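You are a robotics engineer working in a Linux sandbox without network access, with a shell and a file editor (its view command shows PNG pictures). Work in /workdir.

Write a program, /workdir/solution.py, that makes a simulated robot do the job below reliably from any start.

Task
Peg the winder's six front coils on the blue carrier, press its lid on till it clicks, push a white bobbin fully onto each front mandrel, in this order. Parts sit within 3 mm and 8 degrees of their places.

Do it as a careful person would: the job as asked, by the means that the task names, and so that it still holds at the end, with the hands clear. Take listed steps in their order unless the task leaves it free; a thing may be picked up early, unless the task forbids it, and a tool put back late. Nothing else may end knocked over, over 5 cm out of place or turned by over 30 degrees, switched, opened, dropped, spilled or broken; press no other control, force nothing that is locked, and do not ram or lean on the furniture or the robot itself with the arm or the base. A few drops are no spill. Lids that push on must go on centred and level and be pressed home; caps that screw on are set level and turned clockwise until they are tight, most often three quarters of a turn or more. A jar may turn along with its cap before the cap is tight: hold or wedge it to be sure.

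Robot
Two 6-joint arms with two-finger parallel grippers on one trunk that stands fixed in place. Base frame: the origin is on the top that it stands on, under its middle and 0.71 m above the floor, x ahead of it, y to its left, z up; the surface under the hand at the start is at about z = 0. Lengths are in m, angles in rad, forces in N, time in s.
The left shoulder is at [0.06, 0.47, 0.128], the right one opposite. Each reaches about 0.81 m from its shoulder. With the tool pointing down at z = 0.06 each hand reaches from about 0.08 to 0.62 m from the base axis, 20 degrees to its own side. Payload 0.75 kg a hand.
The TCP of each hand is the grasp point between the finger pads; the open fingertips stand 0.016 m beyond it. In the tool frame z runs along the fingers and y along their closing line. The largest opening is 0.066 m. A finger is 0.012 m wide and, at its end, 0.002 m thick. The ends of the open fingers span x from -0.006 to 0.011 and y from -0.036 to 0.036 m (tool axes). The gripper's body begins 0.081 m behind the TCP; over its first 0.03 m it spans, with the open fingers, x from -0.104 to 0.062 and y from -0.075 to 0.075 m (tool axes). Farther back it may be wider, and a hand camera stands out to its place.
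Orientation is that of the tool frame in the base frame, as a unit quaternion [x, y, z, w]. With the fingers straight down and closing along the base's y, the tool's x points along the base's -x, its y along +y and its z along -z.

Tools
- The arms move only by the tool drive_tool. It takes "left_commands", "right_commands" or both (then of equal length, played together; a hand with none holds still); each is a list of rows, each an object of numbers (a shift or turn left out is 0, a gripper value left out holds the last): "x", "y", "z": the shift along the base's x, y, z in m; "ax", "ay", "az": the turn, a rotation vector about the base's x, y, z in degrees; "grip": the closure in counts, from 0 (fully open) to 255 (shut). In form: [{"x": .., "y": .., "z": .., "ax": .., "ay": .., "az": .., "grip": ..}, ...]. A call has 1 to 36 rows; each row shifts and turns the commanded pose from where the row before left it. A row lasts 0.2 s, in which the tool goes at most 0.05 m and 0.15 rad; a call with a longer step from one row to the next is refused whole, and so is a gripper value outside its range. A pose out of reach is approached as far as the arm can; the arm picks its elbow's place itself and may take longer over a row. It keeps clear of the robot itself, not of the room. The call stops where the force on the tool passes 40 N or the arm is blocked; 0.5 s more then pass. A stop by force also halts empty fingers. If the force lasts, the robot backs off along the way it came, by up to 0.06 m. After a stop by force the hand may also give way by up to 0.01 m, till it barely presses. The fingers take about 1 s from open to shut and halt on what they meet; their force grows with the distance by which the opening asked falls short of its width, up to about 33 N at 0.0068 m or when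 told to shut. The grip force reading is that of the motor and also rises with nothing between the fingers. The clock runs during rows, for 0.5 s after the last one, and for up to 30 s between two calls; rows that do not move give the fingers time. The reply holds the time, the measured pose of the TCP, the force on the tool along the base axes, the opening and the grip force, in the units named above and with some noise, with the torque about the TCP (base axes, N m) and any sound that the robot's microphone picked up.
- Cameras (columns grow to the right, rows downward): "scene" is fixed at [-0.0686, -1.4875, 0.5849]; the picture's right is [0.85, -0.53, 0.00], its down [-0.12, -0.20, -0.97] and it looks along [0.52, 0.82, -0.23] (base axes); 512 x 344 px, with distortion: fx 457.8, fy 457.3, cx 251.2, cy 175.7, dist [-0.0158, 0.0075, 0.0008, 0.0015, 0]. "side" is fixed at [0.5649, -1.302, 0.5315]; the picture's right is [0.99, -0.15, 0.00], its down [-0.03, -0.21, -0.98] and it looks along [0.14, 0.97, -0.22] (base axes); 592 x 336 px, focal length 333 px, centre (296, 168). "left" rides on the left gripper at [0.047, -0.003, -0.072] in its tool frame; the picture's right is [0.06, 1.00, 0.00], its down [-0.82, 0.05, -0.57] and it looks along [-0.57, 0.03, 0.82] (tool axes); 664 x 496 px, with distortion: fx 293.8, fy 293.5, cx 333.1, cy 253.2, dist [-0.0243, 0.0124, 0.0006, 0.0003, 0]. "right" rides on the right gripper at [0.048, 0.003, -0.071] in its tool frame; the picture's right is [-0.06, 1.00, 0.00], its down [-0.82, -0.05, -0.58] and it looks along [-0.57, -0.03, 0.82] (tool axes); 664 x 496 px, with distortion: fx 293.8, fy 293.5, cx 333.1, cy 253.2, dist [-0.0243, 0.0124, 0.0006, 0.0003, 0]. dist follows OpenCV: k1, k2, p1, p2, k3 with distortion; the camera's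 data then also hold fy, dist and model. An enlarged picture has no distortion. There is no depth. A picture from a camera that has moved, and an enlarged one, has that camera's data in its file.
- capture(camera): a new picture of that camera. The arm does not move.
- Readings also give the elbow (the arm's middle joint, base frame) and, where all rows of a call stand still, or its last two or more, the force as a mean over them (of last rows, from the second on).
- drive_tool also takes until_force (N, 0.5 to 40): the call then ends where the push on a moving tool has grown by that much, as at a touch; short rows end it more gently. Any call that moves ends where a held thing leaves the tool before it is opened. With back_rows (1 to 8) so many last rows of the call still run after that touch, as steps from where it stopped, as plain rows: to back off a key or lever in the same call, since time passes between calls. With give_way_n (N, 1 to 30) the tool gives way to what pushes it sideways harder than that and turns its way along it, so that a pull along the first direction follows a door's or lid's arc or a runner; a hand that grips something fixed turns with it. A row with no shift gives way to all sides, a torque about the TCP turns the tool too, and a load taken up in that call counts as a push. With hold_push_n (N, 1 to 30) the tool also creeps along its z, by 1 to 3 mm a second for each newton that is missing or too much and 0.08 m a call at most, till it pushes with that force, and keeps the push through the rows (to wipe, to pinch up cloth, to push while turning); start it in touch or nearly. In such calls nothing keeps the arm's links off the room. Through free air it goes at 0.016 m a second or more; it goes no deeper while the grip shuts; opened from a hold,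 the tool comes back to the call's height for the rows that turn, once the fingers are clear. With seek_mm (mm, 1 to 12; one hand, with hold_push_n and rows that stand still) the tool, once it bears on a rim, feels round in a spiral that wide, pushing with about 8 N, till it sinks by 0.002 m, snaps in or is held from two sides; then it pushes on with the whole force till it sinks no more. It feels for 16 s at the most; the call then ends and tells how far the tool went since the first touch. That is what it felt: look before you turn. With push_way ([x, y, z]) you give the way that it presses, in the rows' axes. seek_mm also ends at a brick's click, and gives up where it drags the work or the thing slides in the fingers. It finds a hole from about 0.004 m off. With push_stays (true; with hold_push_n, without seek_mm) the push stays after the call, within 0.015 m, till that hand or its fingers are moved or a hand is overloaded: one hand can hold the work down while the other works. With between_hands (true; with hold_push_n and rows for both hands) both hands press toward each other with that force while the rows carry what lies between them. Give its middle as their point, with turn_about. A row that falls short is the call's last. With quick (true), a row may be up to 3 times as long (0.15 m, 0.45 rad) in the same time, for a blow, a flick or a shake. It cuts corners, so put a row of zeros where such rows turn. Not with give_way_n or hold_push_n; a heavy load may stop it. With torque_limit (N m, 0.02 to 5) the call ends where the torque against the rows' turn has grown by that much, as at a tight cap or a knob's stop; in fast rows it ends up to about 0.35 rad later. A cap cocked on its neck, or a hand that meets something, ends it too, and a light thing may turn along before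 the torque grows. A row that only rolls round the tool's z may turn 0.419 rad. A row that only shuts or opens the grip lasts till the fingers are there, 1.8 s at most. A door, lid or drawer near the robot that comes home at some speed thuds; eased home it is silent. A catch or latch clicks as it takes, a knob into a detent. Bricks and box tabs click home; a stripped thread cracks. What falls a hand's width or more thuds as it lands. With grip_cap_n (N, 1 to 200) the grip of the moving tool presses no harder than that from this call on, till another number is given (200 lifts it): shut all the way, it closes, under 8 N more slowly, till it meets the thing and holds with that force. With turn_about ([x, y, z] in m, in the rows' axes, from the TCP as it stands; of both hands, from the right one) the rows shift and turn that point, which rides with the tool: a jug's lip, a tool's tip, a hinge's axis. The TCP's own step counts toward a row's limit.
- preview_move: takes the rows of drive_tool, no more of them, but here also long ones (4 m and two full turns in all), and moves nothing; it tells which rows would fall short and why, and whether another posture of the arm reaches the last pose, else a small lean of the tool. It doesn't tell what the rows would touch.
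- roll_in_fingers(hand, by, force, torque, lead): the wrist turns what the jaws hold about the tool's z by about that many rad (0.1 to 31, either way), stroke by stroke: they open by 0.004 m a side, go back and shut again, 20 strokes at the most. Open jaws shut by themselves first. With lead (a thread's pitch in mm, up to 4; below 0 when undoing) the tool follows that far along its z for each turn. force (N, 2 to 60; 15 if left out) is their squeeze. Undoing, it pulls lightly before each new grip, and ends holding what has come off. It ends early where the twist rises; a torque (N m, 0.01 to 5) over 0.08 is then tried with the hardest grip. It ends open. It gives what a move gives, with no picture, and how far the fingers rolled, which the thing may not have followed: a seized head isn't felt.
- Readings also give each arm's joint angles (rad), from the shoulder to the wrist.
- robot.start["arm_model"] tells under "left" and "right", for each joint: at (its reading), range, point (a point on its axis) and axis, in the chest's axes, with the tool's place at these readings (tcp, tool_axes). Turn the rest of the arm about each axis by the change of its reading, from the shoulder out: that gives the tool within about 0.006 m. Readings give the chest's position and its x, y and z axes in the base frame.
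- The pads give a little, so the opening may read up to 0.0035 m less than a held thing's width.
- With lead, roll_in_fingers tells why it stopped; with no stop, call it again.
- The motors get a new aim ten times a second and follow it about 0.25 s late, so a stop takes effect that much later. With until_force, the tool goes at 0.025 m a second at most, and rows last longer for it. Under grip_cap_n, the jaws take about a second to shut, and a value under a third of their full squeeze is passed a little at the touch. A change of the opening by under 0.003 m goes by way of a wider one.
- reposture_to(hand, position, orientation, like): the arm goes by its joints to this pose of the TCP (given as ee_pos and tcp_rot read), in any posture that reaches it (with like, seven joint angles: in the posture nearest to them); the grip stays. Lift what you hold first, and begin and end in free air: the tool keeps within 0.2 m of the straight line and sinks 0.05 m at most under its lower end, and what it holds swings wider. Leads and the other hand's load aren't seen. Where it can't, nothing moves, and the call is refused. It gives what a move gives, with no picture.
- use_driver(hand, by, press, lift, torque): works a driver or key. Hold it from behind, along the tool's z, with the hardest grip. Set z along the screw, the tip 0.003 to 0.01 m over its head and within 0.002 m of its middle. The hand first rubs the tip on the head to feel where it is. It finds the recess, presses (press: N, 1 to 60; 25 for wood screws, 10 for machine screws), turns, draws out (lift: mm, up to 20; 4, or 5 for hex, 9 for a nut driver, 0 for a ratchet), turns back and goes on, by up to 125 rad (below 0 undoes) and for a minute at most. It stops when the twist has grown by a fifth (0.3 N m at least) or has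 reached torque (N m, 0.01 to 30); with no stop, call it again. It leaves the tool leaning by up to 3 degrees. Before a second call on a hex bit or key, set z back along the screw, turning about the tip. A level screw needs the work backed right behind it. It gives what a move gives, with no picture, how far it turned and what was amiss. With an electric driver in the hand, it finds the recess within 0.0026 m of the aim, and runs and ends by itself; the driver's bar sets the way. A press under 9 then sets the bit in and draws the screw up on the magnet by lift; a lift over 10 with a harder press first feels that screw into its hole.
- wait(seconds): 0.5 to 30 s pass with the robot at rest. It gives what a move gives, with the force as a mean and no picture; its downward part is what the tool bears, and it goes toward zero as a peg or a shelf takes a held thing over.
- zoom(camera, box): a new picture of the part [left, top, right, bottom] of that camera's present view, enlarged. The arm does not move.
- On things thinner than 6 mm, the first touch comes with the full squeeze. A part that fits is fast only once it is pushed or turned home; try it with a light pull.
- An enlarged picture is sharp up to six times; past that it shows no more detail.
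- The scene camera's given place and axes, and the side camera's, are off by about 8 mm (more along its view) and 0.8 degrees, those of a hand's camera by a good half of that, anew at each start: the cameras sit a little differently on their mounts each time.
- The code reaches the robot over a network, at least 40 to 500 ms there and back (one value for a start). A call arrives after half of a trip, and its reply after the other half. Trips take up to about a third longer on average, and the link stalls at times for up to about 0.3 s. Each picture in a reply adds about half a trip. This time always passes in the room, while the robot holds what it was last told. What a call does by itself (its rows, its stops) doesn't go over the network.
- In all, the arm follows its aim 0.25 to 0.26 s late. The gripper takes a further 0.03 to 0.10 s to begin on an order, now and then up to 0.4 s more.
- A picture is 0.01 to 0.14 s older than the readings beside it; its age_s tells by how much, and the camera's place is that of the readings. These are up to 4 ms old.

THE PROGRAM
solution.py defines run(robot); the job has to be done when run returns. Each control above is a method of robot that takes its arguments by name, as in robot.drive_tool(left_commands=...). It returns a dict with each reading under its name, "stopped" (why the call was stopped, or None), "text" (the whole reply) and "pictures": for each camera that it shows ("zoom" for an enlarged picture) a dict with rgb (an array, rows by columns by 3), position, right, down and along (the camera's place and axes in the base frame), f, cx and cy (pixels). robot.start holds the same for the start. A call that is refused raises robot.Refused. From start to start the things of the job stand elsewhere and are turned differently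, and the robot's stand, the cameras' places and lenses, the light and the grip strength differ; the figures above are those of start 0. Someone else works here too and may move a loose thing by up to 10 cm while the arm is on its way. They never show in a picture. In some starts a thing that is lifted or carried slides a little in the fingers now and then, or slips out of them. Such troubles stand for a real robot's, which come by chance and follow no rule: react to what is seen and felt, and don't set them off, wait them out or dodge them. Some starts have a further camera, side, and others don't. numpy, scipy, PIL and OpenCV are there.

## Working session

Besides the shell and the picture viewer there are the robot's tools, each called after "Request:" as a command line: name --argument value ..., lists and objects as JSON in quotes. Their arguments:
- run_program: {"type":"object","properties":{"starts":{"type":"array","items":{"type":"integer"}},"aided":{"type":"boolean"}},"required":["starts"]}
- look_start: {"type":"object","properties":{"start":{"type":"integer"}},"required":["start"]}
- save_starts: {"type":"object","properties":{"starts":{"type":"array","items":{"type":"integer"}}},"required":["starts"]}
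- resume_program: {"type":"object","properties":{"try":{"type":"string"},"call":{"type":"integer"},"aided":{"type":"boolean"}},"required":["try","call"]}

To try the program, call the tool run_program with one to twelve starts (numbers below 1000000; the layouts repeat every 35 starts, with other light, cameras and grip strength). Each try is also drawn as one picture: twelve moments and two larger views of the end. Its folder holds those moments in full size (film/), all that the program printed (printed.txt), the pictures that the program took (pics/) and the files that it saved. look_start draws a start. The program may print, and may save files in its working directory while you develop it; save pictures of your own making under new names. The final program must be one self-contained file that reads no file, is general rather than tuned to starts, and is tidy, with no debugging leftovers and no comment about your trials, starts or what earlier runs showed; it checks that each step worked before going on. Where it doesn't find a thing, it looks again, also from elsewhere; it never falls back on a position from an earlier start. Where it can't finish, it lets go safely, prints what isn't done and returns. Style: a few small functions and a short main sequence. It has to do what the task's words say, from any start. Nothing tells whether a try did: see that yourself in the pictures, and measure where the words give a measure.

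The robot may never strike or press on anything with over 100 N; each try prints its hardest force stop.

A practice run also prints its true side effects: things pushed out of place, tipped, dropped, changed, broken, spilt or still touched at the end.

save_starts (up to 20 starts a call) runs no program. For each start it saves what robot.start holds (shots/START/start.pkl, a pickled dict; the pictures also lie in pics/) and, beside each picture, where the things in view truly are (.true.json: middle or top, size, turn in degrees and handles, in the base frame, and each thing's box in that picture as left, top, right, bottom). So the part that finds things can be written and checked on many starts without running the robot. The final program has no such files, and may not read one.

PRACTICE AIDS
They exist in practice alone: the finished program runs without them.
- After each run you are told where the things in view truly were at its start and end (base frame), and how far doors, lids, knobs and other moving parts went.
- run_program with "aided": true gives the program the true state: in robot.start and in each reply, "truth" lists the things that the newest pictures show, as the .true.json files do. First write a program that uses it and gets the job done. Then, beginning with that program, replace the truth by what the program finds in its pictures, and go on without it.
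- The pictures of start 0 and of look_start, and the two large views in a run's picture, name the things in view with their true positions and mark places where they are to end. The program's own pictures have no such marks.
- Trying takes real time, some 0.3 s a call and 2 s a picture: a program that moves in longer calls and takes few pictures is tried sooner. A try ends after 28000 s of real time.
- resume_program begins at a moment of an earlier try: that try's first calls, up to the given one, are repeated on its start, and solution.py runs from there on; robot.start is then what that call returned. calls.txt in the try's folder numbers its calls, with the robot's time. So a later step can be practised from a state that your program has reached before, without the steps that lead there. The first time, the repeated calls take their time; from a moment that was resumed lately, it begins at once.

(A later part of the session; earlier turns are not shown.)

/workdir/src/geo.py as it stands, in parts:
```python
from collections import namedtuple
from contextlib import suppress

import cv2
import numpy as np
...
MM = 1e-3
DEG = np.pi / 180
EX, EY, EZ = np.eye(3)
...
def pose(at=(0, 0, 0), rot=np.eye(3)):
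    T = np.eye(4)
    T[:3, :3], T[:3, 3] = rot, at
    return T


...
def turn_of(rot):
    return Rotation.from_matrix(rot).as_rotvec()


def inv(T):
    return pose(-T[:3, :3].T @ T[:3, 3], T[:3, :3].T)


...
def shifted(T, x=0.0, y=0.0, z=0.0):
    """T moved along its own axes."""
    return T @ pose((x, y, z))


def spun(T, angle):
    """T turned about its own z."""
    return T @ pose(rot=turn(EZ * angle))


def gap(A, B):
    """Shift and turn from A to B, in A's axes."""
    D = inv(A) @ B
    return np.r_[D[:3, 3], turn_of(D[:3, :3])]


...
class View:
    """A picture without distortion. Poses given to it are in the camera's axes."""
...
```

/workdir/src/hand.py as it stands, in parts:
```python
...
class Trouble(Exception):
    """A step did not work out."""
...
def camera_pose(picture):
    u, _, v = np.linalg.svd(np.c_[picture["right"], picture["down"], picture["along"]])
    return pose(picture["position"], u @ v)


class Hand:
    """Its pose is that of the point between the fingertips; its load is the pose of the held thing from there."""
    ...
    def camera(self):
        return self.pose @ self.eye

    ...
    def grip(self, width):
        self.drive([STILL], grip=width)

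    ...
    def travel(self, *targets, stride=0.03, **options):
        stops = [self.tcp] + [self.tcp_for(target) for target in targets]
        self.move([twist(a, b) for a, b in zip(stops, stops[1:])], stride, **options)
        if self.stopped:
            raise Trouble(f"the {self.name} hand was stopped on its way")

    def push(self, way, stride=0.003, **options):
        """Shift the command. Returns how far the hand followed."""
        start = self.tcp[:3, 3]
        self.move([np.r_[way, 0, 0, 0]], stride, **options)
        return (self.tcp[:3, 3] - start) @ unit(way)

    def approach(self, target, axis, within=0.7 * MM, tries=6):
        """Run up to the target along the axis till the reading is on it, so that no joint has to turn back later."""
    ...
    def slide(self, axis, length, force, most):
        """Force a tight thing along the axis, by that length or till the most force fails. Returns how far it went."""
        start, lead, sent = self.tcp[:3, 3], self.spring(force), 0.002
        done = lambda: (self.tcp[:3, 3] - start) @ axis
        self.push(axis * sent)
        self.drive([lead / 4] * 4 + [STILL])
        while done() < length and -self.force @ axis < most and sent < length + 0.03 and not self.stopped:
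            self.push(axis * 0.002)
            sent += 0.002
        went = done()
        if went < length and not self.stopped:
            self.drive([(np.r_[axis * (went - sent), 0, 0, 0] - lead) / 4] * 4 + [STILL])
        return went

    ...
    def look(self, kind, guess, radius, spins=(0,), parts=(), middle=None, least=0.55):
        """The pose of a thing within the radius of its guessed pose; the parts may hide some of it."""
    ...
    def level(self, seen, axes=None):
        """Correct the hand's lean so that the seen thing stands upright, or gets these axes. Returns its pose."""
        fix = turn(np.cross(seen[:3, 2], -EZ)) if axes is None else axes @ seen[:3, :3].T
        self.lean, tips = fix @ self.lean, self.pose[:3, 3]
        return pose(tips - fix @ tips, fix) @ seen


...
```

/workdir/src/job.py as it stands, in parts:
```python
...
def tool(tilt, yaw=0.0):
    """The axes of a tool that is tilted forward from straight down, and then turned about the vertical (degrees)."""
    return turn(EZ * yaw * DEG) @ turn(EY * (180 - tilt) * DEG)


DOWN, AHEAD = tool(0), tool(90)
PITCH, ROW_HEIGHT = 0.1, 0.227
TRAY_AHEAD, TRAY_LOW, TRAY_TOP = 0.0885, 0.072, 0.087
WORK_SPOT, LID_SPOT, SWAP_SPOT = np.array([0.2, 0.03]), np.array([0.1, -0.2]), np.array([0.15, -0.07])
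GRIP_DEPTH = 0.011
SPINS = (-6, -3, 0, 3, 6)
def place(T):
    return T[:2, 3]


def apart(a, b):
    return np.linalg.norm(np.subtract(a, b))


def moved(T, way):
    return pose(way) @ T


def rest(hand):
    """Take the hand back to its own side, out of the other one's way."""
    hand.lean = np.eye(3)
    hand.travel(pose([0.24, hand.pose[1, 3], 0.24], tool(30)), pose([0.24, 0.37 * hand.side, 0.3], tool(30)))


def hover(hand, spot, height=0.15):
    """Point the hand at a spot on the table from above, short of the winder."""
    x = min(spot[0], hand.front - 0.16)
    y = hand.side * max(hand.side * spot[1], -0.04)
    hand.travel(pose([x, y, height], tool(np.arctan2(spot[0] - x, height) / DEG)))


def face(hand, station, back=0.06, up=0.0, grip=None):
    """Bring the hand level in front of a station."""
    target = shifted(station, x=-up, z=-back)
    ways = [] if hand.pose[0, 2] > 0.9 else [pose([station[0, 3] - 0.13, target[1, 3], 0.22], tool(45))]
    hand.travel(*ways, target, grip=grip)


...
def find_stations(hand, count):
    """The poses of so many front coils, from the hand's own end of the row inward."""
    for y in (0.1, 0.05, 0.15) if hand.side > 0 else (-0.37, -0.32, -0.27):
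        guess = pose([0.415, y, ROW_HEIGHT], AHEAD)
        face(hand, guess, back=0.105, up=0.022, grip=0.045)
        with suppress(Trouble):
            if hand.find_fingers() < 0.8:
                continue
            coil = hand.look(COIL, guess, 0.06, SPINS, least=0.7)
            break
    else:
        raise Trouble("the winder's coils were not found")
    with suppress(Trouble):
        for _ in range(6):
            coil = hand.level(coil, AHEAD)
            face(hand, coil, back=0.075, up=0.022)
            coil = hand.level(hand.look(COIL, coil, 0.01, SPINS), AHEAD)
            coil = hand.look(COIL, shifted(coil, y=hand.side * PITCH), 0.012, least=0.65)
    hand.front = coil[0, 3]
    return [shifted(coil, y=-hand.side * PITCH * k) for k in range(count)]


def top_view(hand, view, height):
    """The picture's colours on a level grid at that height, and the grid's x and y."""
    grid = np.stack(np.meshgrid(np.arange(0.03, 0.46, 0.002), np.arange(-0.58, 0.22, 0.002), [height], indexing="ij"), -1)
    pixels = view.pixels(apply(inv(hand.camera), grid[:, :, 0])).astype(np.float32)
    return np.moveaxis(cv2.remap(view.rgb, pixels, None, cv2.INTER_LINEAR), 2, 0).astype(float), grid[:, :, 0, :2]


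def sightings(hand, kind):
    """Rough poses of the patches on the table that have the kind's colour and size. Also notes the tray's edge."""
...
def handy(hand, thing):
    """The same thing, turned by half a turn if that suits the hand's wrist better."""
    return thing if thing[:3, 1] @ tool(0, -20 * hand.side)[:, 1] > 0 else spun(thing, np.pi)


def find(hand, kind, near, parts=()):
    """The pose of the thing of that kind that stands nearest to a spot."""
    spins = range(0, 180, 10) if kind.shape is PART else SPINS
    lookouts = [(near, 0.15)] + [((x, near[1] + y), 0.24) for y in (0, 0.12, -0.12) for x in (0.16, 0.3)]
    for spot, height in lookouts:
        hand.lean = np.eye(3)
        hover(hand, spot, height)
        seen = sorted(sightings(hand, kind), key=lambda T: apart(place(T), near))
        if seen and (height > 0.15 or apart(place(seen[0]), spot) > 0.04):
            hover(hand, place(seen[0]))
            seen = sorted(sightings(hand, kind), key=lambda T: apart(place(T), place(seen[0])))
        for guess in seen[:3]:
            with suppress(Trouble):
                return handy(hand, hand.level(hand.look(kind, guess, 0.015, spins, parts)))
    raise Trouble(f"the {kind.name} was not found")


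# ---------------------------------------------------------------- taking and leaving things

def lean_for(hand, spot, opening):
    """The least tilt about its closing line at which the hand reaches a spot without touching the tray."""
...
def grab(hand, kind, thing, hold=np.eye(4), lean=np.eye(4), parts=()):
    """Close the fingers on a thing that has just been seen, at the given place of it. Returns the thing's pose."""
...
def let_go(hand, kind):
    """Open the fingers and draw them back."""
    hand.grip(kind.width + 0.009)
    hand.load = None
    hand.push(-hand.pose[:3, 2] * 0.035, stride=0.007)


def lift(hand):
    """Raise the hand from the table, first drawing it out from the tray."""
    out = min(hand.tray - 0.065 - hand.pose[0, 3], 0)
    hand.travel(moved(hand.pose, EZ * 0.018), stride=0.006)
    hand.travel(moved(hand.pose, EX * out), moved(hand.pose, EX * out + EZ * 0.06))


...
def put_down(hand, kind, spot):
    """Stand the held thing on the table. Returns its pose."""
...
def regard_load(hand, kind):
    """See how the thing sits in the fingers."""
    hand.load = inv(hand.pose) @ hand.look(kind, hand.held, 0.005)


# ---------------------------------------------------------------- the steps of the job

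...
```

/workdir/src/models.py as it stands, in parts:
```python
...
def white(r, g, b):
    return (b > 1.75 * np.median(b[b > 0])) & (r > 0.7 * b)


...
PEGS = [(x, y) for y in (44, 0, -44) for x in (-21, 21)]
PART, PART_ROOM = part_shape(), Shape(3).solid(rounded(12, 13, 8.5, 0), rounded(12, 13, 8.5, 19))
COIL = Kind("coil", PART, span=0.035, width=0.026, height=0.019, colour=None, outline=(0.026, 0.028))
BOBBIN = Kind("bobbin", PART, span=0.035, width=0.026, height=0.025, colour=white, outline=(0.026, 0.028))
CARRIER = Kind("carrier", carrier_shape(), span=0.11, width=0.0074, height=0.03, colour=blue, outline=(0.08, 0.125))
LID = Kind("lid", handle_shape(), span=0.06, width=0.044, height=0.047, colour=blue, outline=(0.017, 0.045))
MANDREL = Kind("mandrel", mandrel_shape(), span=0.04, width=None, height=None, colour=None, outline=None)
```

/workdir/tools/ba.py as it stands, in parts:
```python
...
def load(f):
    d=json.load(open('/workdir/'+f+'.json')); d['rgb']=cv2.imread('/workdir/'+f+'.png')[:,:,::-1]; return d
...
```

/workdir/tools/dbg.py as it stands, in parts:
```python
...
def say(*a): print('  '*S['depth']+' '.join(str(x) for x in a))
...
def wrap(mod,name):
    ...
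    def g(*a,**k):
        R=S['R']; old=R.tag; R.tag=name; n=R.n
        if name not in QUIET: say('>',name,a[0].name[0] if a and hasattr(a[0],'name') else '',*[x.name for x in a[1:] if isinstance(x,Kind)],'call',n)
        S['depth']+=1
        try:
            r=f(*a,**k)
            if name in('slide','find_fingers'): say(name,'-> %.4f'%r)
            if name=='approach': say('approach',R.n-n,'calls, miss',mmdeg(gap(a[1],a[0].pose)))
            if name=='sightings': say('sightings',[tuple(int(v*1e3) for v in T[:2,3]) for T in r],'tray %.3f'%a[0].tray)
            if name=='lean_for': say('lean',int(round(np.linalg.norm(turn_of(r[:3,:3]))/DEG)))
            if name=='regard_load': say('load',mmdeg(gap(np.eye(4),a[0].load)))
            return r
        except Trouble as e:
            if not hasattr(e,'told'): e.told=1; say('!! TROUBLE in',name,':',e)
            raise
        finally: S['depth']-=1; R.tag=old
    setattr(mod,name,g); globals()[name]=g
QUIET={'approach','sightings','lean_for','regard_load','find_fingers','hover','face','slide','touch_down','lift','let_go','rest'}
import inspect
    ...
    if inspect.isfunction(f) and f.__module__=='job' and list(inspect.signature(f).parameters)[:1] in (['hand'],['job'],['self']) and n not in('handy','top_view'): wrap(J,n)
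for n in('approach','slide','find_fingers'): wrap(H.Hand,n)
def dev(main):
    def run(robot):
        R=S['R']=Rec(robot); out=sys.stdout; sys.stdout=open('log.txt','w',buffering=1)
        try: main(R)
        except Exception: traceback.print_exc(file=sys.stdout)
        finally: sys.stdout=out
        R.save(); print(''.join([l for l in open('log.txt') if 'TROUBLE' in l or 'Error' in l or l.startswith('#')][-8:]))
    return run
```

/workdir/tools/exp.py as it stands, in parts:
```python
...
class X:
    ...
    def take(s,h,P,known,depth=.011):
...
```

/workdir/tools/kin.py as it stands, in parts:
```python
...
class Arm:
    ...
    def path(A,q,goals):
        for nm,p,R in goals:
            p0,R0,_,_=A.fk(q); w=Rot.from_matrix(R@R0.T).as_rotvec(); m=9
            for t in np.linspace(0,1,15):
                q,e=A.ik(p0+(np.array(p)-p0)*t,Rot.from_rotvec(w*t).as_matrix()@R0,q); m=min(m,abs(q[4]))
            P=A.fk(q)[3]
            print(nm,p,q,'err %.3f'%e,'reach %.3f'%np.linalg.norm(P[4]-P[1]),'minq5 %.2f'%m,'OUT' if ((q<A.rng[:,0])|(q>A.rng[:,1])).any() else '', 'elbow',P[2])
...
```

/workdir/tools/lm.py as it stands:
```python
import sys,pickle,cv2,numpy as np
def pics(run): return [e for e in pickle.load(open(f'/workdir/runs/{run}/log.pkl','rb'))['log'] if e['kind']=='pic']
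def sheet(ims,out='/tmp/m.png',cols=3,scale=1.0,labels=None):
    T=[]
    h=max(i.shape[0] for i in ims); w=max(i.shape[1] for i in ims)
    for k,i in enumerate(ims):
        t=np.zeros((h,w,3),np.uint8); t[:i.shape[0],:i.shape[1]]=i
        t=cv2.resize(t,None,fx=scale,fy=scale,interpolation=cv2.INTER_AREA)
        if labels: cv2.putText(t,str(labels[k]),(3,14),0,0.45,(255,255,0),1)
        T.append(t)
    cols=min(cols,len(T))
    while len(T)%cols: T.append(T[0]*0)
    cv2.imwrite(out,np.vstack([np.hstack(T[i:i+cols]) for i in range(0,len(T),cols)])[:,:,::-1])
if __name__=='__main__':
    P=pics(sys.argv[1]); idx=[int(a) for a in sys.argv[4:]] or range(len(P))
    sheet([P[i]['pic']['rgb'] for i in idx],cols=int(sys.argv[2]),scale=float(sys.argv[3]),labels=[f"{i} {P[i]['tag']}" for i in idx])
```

View /tmp/m.png

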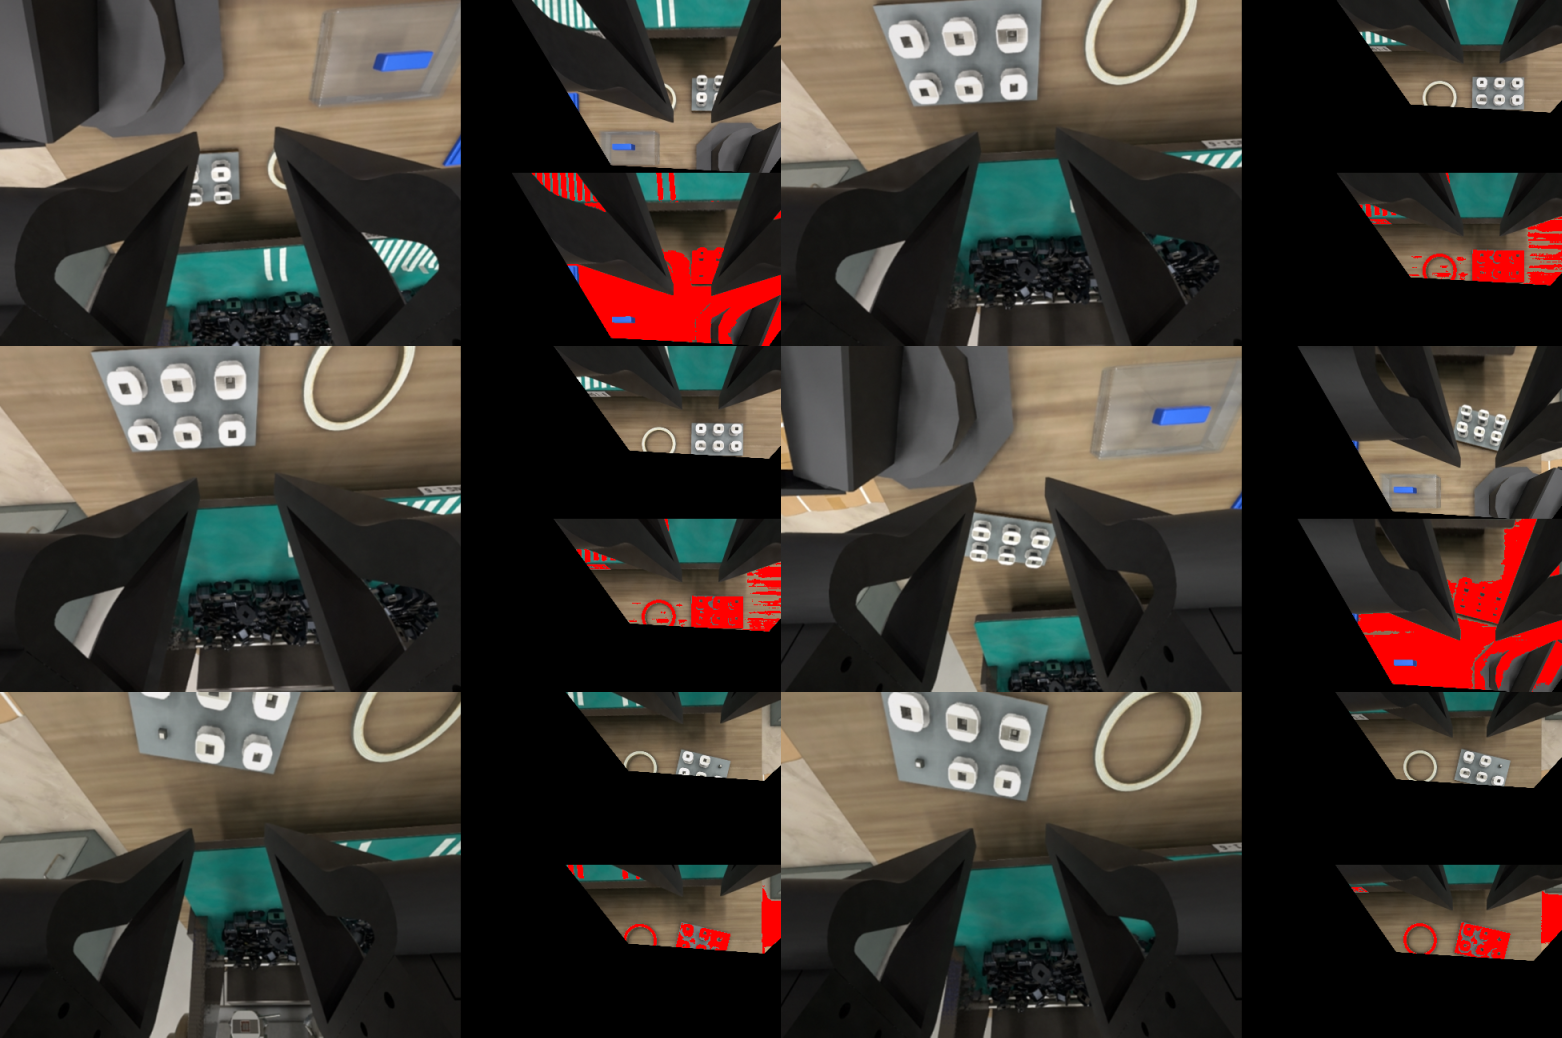

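```bash
cd /workdir && python - <<'E'
s=open('src/models.py').read()
s=s.replace('''    return (b > 1.75 * np.median(b[b > 0])) & (r > 0.7 * b)
''','''    ground = cv2.morphologyEx(b, cv2.MORPH_OPEN, np.ones((20, 20)))
    return (b > 1.3 * ground + 10) & (b > 0.8 * cv2.dilate(cv2.blur(b, (3, 3)), np.ones((15, 15)))) & (r > 0.7 * b)
''')
open('src/models.py','w').write(s)
E
cat > /tmp/w.py <<'E'
import sys; sys.path[:0]=['/workdir/src','/workdir/tools']
from ba import *
from job import *
import glob
ims=[]
class Hh:
    front=.4
    def view(s): return s.v
L=[]
for run,ns in (('020_start0',(116,120,126,128)),('020_start2',(114,149,155))):
    L+=[e for e in pics(run) if e['n'] in ns]
L+=[e for e in pics('020_start2') if e['name']=='capture'][-3:]
for d in sorted(glob.glob('runs/017*')): L.append(pics(d[5:])[2])
for e in L:
    v=View(e['pic']); h=Hh(); h.camera=camera_pose(e['pic']); h.v=v
    c,g=top_view(h,v,.025)
    m=white(*c); t=np.moveaxis(c,0,2).astype(np.uint8)
    t2=t.copy(); t2[m]=(255,0,0)
    S=sightings(h,BOBBIN)
    for T in S: cv2.circle(t2,(int((T[1,3]+.58)/.002),int((T[0,3]-.03)/.002)),10,(0,255,0),1)
    ims.append(t2[::-1,::-1][:,100:].copy())
sheet(ims,cols=5,scale=1)
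E
python /tmp/w.py
```

```text
(no output)
```

View /tmp/m.png

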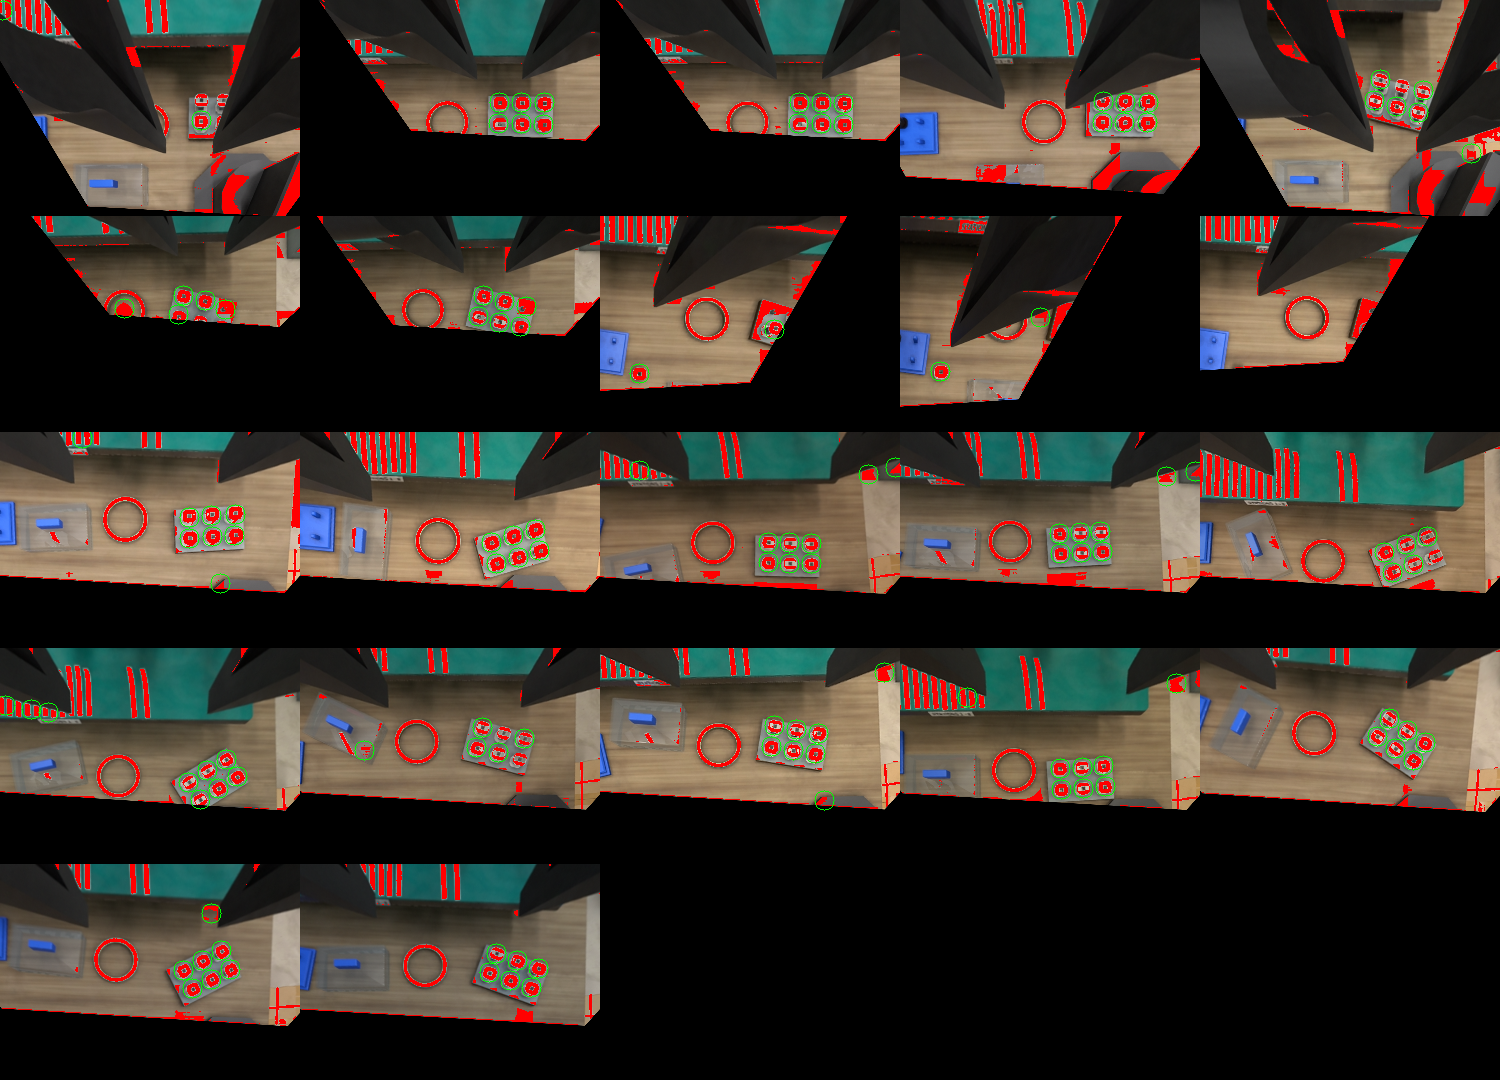

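```bash
cd /workdir && sed -n '/> put_down r bobbin/,/Traceback/p' runs/020_start2/log.txt | cut -c1-130 | head -40; sed -n '/> grab r bobbin/,/> put_down/p' runs/020_start2/log.txt | tail -16 | cut -c1-130; cat > /tmp/x.py <<'E'
import sys; sys.path[:0]=['/workdir/src','/workdir/tools']
from ba import *
P=[e for e in pics('020_start2') if e['n']>205]
print([(e['n'],e['name'],e['kw']['camera']) for e in P][:30])
L=[e for e in P if e['kw']['camera']=='left'][:4]
sheet([e['pic']['rgb'] for e in L]+[pics('017_start111')[2]['pic']['rgb']],cols=3,scale=.7)
E
python /tmp/x.py
```

```text
> put_down r bobbin call 211
212 put_down r t 323.0 [154.7 -72.6  46.4] F [-0.1 -0.3  1.8] w 22.9 32.9  
213 touch_down r t 324.2 [154.8 -72.9  41.3] F [-0.1 -0.1  0.1] w 22.9 33.3  
214 touch_down r t 327.7 [154.8 -72.6  22.4] F [-0.2 -0.3  0.1] w 22.9 32.8 stopped in row 13 (right hand): the force on the tool 
215 let_go r t 328.9 [154.8 -73.1  22.6] F [-0.1 -0.9 -0.5] w 34.6 0.2  
216 let_go r t 330.9 [155.8 -71.5  55.4] F [-0.3  0.3 -2.7] w 34.6 0.1  
217 rest r t 335.6 [ 236.4 -365.8  323. ] F [0.  0.8 2.8] w 34.6 0.0  
> take_bobbin l call 217
  > find l bobbin call 217
218 hover l t 339.5 [156.5 -37.2 161.2] F [-0.9  6.8 -3.3] w 34.9 0.2  
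      sightings [(441, -90)] tray 0.348
220 hover l t 342.5 [279.5 -41.1 160.6] F [-0.4 -0.9  2.3] w 34.9 0.1  
      sightings [] tray 0.348
222 hover l t 345.3 [189.9 -42.  235.6] F [-1.   2.9  0.5] w 34.9 0.0  ['left hand out of reach, approached as far as the arm can:
      sightings [] tray 0.336
224 hover l t 346.9 [197.  -40.3 236. ] F [-0.9  1.9  0.1] w 34.9 0.0  ['left hand out of reach, approached as far as the arm can:
      sightings [(440, 68)] tray 0.336
226 hover l t 349.7 [277.7  66.3 159.3] F [ 0.8 -3.9 -0.7] w 34.9 0.1  
      sightings [(350, 185)] tray 0.350
    look v035 coil sh 0.08 [ -6.    7.3 -20.6   0.2   2.3   0.6] at [344.  178.7  45.6]
229 hover l t 353.5 [167.6  51.1 263.2] F [-1.5  5.4 -2.8] w 34.9 0.1  
      sightings [(144, -60), (216, 29)] tray 0.334
231 hover l t 355.9 [148.6 -39.5 164.3] F [-1.1  6.6 -2.2] w 34.9 0.0  
      sightings [(441, -103)] tray 0.348
    look v036 coil sh 0.00 [ 15.   -9.4  -5.7  -0.   -0.  170. ] at [ 450.4 -119.    30.7]
234 hover l t 359.4 [295.   47.2 262.9] F [-1.5  2.3 -2.5] w 34.9 0.0  
      sightings [] tray 0.340
236 hover l t 361.9 [188.5 -24.3 252.7] F [-1.6  3.6 -1.2] w 34.9 0.1  ['left hand out of reach, approached as far as the arm can:
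      sightings [(148, -62)] tray 0.335
238 hover l t 364.0 [153.2 -38.6 157.9] F [ 1.1 -6.6  1.5] w 34.9 0.0  
      sightings [] tray 0.348
240 hover l t 366.3 [224.7 -39.  218.1] F [-2.   4.3 -1. ] w 34.9 0.1  ['left hand out of reach, approached as far as the arm can:
      sightings [] tray 0.340
    !! TROUBLE in find : the bobbin was not found
242  l t 368.1 [224.2 -39.3 218.1] F [-2.2  2.3  0. ] w 50.0 0.0  
243  l t 369.1 [224.5 -39.6 216.1] F [-0.4  2.   1.3] w 50.0 0.0  ['left hand out of reach, approached as far as the arm can: row 
> take_bobbin l call 243
  > find l bobbin call 243
244 hover l t 370.6 [154.1 -35.9 160.6] F [ 1.3 -7.4  1.1] w 50.0 0.1  
      sightings [] tray 0.348
      sightings [(301, -342)] tray 0.358
    look v032 coil sh 0.83 [ 0.3  6.1 -0.9  0.1  0.6  0.2] at [ 300.8 -348.    25.9]
    lean 0
  > grab r bobbin call 202
203 grab r t 308.2 [ 300.8 -349.1   71.1] F [0.7 0.9 2.2] w 35.3 0.1  
    look v033 coil sh 0.90 [ 2.4 -1.9 -0.6 -0.9  0.  -1.1] at [ 296.7 -349.1   26.1]
205 approach r t 310.5 [ 299.3 -349.3   47.9] F [ 0.3 -1.2  2.1] w 35.3 0.0  
206 approach r t 311.9 [ 299.1 -350.8   47. ] F [ 0.6 -0.8  1.5] w 35.3 0.1  
      approach 2 calls, miss [-0.4 -0.4  0.1 -0.1  0.   0. ]
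207 grab r t 314.0 [ 299.4 -349.9   31.6] F [ 0.3 -1.   1.5] w 35.3 0.0  
208 grab r t 315.4 [ 298.7 -350.    30.1] F [ 0.9 -0.4  3.8] w 22.9 32.9  
209 lift r t 316.9 [ 300.6 -349.2   49.3] F [ 1.  -0.7 -2.7] w 22.9 33.2  
210 lift r t 318.5 [ 298.5 -347.9  108.3] F [ 0.4  0.6 -2. ] w 22.9 32.9  
    look v034 coil sh 0.86 [-0.1  0.2 -0.4  0.9 -0.6 -0.3] at [ 296.5 -347.2  104.7]
    load [ -0.2  -0.1 -12.4   0.8  -0.8   0.1]
> put_down r bobbin call 211
[(211, 'zoom', 'right'), (219, 'capture', 'left'), (221, 'capture', 'left'), (223, 'capture', 'left'), (225, 'capture', 'left'), (227, 'capture', 'left'), (228, 'zoom', 'left'), (230, 'capture', 'left'), (232, 'capture', 'left'), (233, 'zoom', 'left'), (235, 'capture', 'left'), (237, 'capture', 'left'), (239, 'capture', 'left'), (241, 'capture', 'left'), (245, 'capture', 'left'), (247, 'capture', 'left'), (249, 'capture', 'left'), (251, 'capture', 'left'), (253, 'capture', 'left'), (255, 'capture', 'left'), (257, 'capture', 'left'), (259, 'capture', 'left'), (260, 'zoom', 'left'), (262, 'capture', 'left'), (264, 'capture', 'left'), (266, 'capture', 'left'), (270, 'capture', 'left'), (272, 'capture', 'left'), (274, 'capture', 'left'), (276, 'capture', 'left')]
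```

View /tmp/m.png

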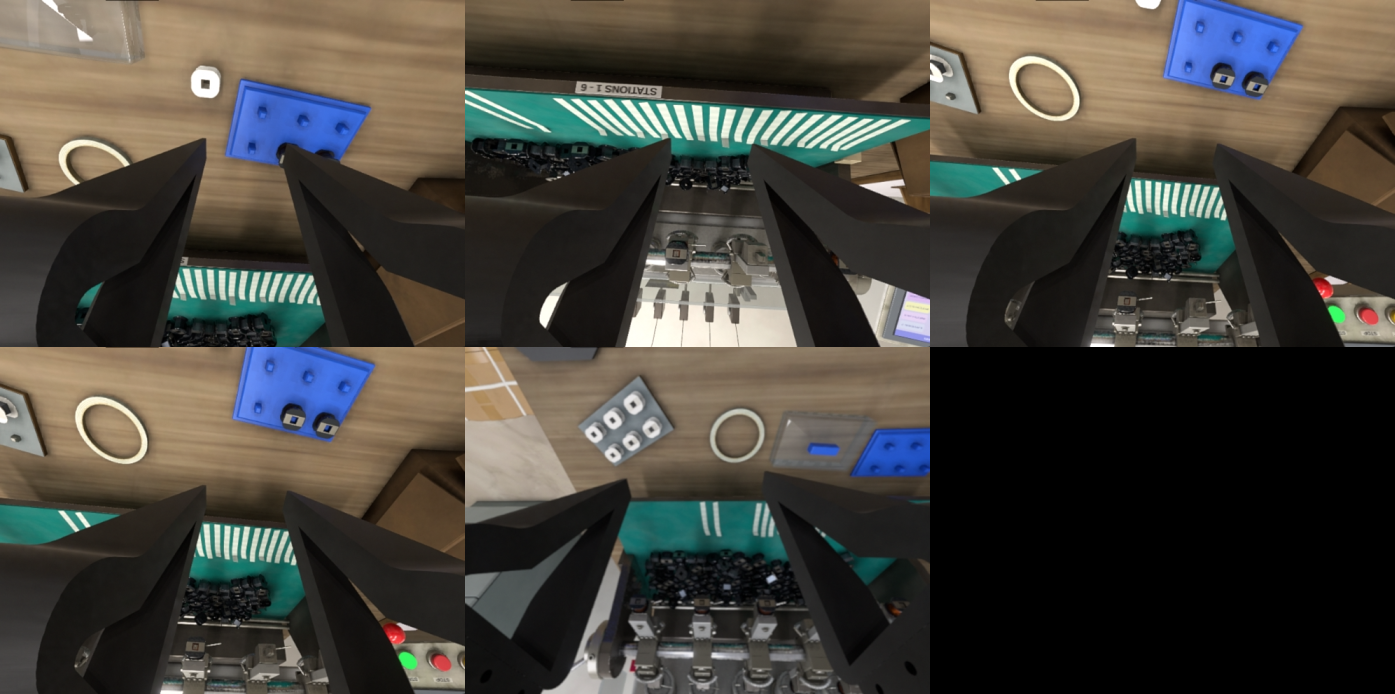

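```bash
cd /workdir && cp -r src old/src_ctx4a && python - <<'E'
s=open('src/job.py').read()
a=s.index('def rest(hand)'); b=s.index('def face(')
s=s[:a]+'''def rest(hand):
    """Take the hand back to its own side, out of the other one's way."""
    hand.lean = np.eye(3)
    if hand.side * hand.pose[1, 3] < 0.33 or hand.pose[2, 3] < 0.26:
        hand.travel(pose([0.24, hand.pose[1, 3], 0.24], tool(30)), pose([0.24, 0.37 * hand.side, 0.3], tool(30)))


def hover(hand, spot, height=LOW):
    """Point the hand at a spot on the table from above, short of the winder and within the arm's reach."""
    x = min(spot[0], hand.front - 0.16)
    y = hand.side * max(hand.side * spot[1], 0.65 * (height - 0.2))
    hand.lean = np.eye(3)
    hand.travel(pose([x, y, height], tool(np.arctan2(spot[0] - x, height) / DEG)))


'''+s[b:]
s=s.replace('''WORK_SPOT, LID_SPOT, SWAP_SPOT = np.array([0.2, 0.03]), np.array([0.1, -0.2]), np.array([0.15, -0.07])
''','''WORK_SPOT, LID_SPOT, SWAP_SPOT = np.array([(0.2, 0.045), (0.1, -0.2), (0.145, -0.075)])
LOW, HIGH = 0.15, 0.24
''')
s=s.replace('''    return [shifted(coil, y=-hand.side * PITCH * k) for k in range(count)]
''','''    row = [shifted(coil, y=-hand.side * PITCH * k) for k in range(count)]
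    return [SimpleNamespace(pose=T, hand=hand, lean=hand.lean, part=COIL) for T in row[::hand.side]]
''')
a=s.index('def find(hand'); b=s.index('# ---------------------------------------------------------------- taking')
s=s[:a]+'''def pick_out(hand, kind, near):
    """The pose of the thing of that kind, in the present view, that is nearest to a spot; or None."""
    spins = range(0, 180, 10) if kind.shape is PART else SPINS
    for guess in sorted(sightings(hand, kind), key=lambda T: apart(place(T), near))[:4]:
        with suppress(Trouble):
            return handy(hand, hand.level(hand.look(kind, guess, 0.015, spins)))


def find(hand, kind, near, bias=(0, 0)):
    """Look for a thing, first near a spot and then round about. Of several, take the one toward the bias."""
    lookouts = [(near, LOW)] + [((x, near[1] + y), HIGH) for y in (0, 0.12, -0.12) for x in (0.16, 0.3)]
    for spot, height in lookouts:
        hover(hand, spot, height)
        thing = pick_out(hand, kind, np.add(near, bias))
        if thing is not None and (height > LOW or apart(place(thing), spot) > 0.07):
            hover(hand, place(thing))
            thing = pick_out(hand, kind, place(thing))
        if thing is not None:
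            return thing
    raise Trouble(f"the {kind.name} was not found")


'''+s[b:]
a=s.index('# ---------------------------------------------------------------- the steps')
s=s[:a]+'''def take(hand, kind, near, bias=(0, 0)):
    """Pick a thing up from the table, unless the hand has it already. Returns where it stood."""
    if hand.load is None:
        thing = find(hand, kind, near, bias)
        grab(hand, kind, thing, lean=lean_for(hand, thing, kind.width + 0.009))
        near = place(thing)
        lift(hand)
    regard_load(hand, kind)
    return near


def attempt(step, hand, *args):
    """Do a step with that hand. After a mishap, draw the hand back and begin the step anew."""
    rest(hand.other)
    for tries_left in range(3, -1, -1):
        try:
            return step(hand, *args)
        except Trouble:
            if hand.load is None or hand.width < 0.004:
                hand.load = None
                hand.grip(max(hand.width + 0.009, 0.035))
            hand.push(-hand.pose[:3, 2] * 0.04, stride=0.007)
            if not tries_left:
                raise


# ---------------------------------------------------------------- the steps of the job

def seats(carrier):
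    return [shifted(carrier, x * MM, y * MM) for x, y in PEGS]


def park_lid(hand, bench):
    """Clear the lid from the middle of the table."""
    take(hand, LID, bench.lid)
    bench.lid = place(put_down(hand, LID, LID_SPOT))


def draw_carrier(hand, bench):
    """Slide the carrier, by one of its pegs, to where both hands reach it."""
    carrier = find(hand, CARRIER, bench.carrier)
    bench.carrier = place(carrier)
    peg = shifted(min(seats(carrier), key=lambda T: place(T) @ (2, 1)), z=0.004)
    peg = max((spun(peg, k * np.pi / 2) for k in range(4)), key=lambda T: T[1, 1])
    carrier = grab(hand, CARRIER, carrier, inv(carrier) @ peg, lean_for(hand, peg, CARRIER.width + 0.009))
    hand.push(np.r_[WORK_SPOT - place(carrier), 0], stride=0.008)
    bench.carrier = place(hand.held)
    let_go(hand, CARRIER)


def pull_coil(hand, station):
    """Draw a coil off its mandrel, bearing down so that the turret stays put."""
    hand.lean = station.lean
    face(hand, station.pose, grip=0.045)
    station.pose = grab(hand, COIL, hand.level(hand.look(COIL, station.pose, 0.025, SPINS), AHEAD))
    station.lean = hand.lean
    if hand.slide(-EX, 0.017, force=np.array([-13, 0, -4]), most=28) < 0.017:
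        let_go(hand, COIL)
        raise Trouble("a coil did not come off")
    station.part = None
    face(hand, station.pose)


def peg_coil(hand, bench, number):
    """Put the held coil on the peg of that number; those before it are filled."""
    def view_carrier(radius, spins):
        middle = seats(carrier)[number][:3, 3] - (0.015, 0, 0.01)
        return hand.level(hand.look(CARRIER, carrier, radius, spins, [hand.held] + seats(carrier)[:number], middle))

    over = lambda height: shifted(handy(hand, seats(carrier)[number]), z=-height) @ inv(hand.load)
    carrier = find(hand, CARRIER, bench.carrier)
    carrier = carrier if carrier[1, 1] > 0 else spun(carrier, np.pi)
    bench.carrier = place(carrier)
    hand.travel(over(0.06))
    carrier = view_carrier(0.012, SPINS)
    hand.travel(over(0.027))
    regard_load(hand, COIL)
    carrier = view_carrier(0.004, (0,))
    hand.approach(over(0.0185), -EZ)
    if hand.push(-EZ * 0.012) < 0.008:
        raise Trouble("a coil did not go onto its peg")
    hand.push(-EZ * (gap(hand.pose, over(0))[2] + 0.002))
    let_go(hand, COIL)
    hand.look(COIL, seats(carrier)[number], 0.004)


def move_coil(hand, bench, station, number):
    if station.part:
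        pull_coil(hand, station)
    if hand.load is None:
        raise Trouble("a coil is lost")
    peg_coil(hand, bench, number)


def close_lid(hand, bench):
    carrier = find(hand, CARRIER, bench.carrier)
    take(hand, LID, bench.lid)
    over = lambda height: shifted(handy(hand, carrier), z=-0.022 - height) @ inv(hand.load)
    hand.travel(moved(hand.pose, EZ * 0.03), over(0.07), over(0.05))
    regard_load(hand, LID)
    carrier = hand.level(hand.look(CARRIER, carrier, 0.02, SPINS, seats(carrier), least=0.3))
    hand.travel(over(0.015))
    regard_load(hand, LID)
    carrier = hand.level(hand.look(CARRIER, carrier, 0.005, (0,), seats(carrier), least=0.3))
    hand.approach(over(0.008), -EZ)
    hand.heard = ""
    hand.push(-EZ * 0.006)
    hand.slide(-EZ, 0.02, force=-EZ * 8, most=26)
    let_go(hand, LID)
    bench.lid = place(hand.look(LID, shifted(carrier, z=-0.022), 0.006))
    hand.look(CARRIER, carrier, 0.005, (0,), seats(carrier), least=0.3)
    hover(hand, bench.lid)


def hand_over_bobbin(hand, bench):
    """Stand one of the farther bobbins where the other hand reaches it."""
    take(hand, BOBBIN, bench.bobbins, bias=(0.3, 0))
    hand.travel(pose([0.2, hand.pose[1, 3], 0.12], DOWN))
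    put_down(hand, BOBBIN, SWAP_SPOT)


def mount_bobbin(hand, station):
    """Push the held bobbin home on a station's mandrel."""
    before = lambda back, up: shifted(seat, x=-up, z=-back) @ inv(hand.load)
    hand.lean, seat = station.lean, station.pose
    face(hand, seat, back=0.065, up=0.02)
    regard_load(hand, BOBBIN)
    for back, up, radius in (0.04, 0.02, 0.008), (0.02, 0.017, 0.003):
        hand.travel(before(back, up))
        seen = shifted(hand.look(MANDREL, seat, radius, parts=[hand.held], least=0.45), z=0.01)[:3, 3]
        eye = hand.camera[:3, 3]
        seat = pose(eye + (seen - eye) * (seat[0, 3] + 0.01 - eye[0]) / (seen - eye)[0] - EX * 0.01, AHEAD)
    hand.approach(before(0.017, 0), EX)
    hand.push(EX * 0.007)
    hand.slide(EX, 0.025, force=EX * 12, most=24)
    if gap(seat, hand.held)[2] < -0.006:
        raise Trouble("a bobbin did not go onto its mandrel")
    let_go(hand, BOBBIN)
    hand.look(BOBBIN, seat, 0.006)
    face(hand, seat)


def fit_bobbin(hand, bench, station):
    if hand.side > 0:
        take(hand, BOBBIN, SWAP_SPOT)
    else:
        take(hand, BOBBIN, bench.bobbins, bias=(-0.3, 0))
        if abs(turn_of(hand.load[:3, :3])[1]) > 12 * DEG:
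            put_down(hand, BOBBIN, SWAP_SPOT)
            take(hand, BOBBIN, SWAP_SPOT)
    mount_bobbin(hand, station)


def run(robot):
    left, right = Hand(robot, "left"), Hand(robot, "right")
    left.other, right.other = right, left
    bench = SimpleNamespace(lid=(0.25, -0.09), carrier=(0.25, 0.08), bobbins=(0.26, -0.39))
    stations = attempt(find_stations, left, 2) + attempt(find_stations, right, 4)
    attempt(park_lid, right, bench)
    attempt(draw_carrier, left, bench)
    for number, station in enumerate(stations):
        attempt(move_coil, station.hand, bench, station, number)
    attempt(close_lid, right, bench)
    for station in stations:
        if station.hand is left:
            attempt(hand_over_bobbin, right, bench)
        attempt(fit_bobbin, station.hand, bench, station)
    rest(right)
'''
open('src/job.py','w').write(s)
s=open('src/geo.py').read()
s=s.replace('from contextlib import suppress\n','from contextlib import suppress\nfrom types import SimpleNamespace\n')
open('src/geo.py','w').write(s)
s=open('src/hand.py').read()
s=s.replace('''        while done() < length and -self.force @ axis < most and sent < length + 0.03 and not self.stopped:
            self.push(axis * 0.002)
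            sent += 0.002
''','''        while done() < length and sent < length + 0.03 and not self.stopped:
            sent += 0.002
            stuck = self.push(axis * 0.002) < 0.6 * MM
            if -self.force @ axis > most + 6 * (not stuck):
                break
''')
open('src/hand.py','w').write(s)
s=open('tools/dbg.py').read()
s=s.replace("for n in('approach'","wrap(J,'attempt') if 0 else None\nfor n in('approach'")
s=s.replace("QUIET={'approach',","QUIET={'pick_out','approach',")
s=s.replace("""if not hasattr(e,'told'): e.told=1; say('!! TROUBLE in',name,':',e)""","""if not hasattr(e,'told'): e.told=1; say('!! TROUBLE at',R.n,'in',name,':',e,'|',(a[0].stopped or '')[20:70])""")
s=s.replace("print(''.join([l for l in open('log.txt') if 'TROUBLE' in l or 'Error' in l or l.startswith('#')][-8:]))","print(''.join([l.lstrip() for l in open('log.txt') if 'TROUBLE' in l or 'Error' in l or l.startswith(('#','hand.Trouble'))][:6]))")
open('tools/dbg.py','w').write(s)
E
cat > solution.py <<'E'
import sys; sys.path.insert(0,'/workdir/tools')
from dbg import *
run=dev(J.run)
E
python -c "import solution"
```

```text
(no output)
```

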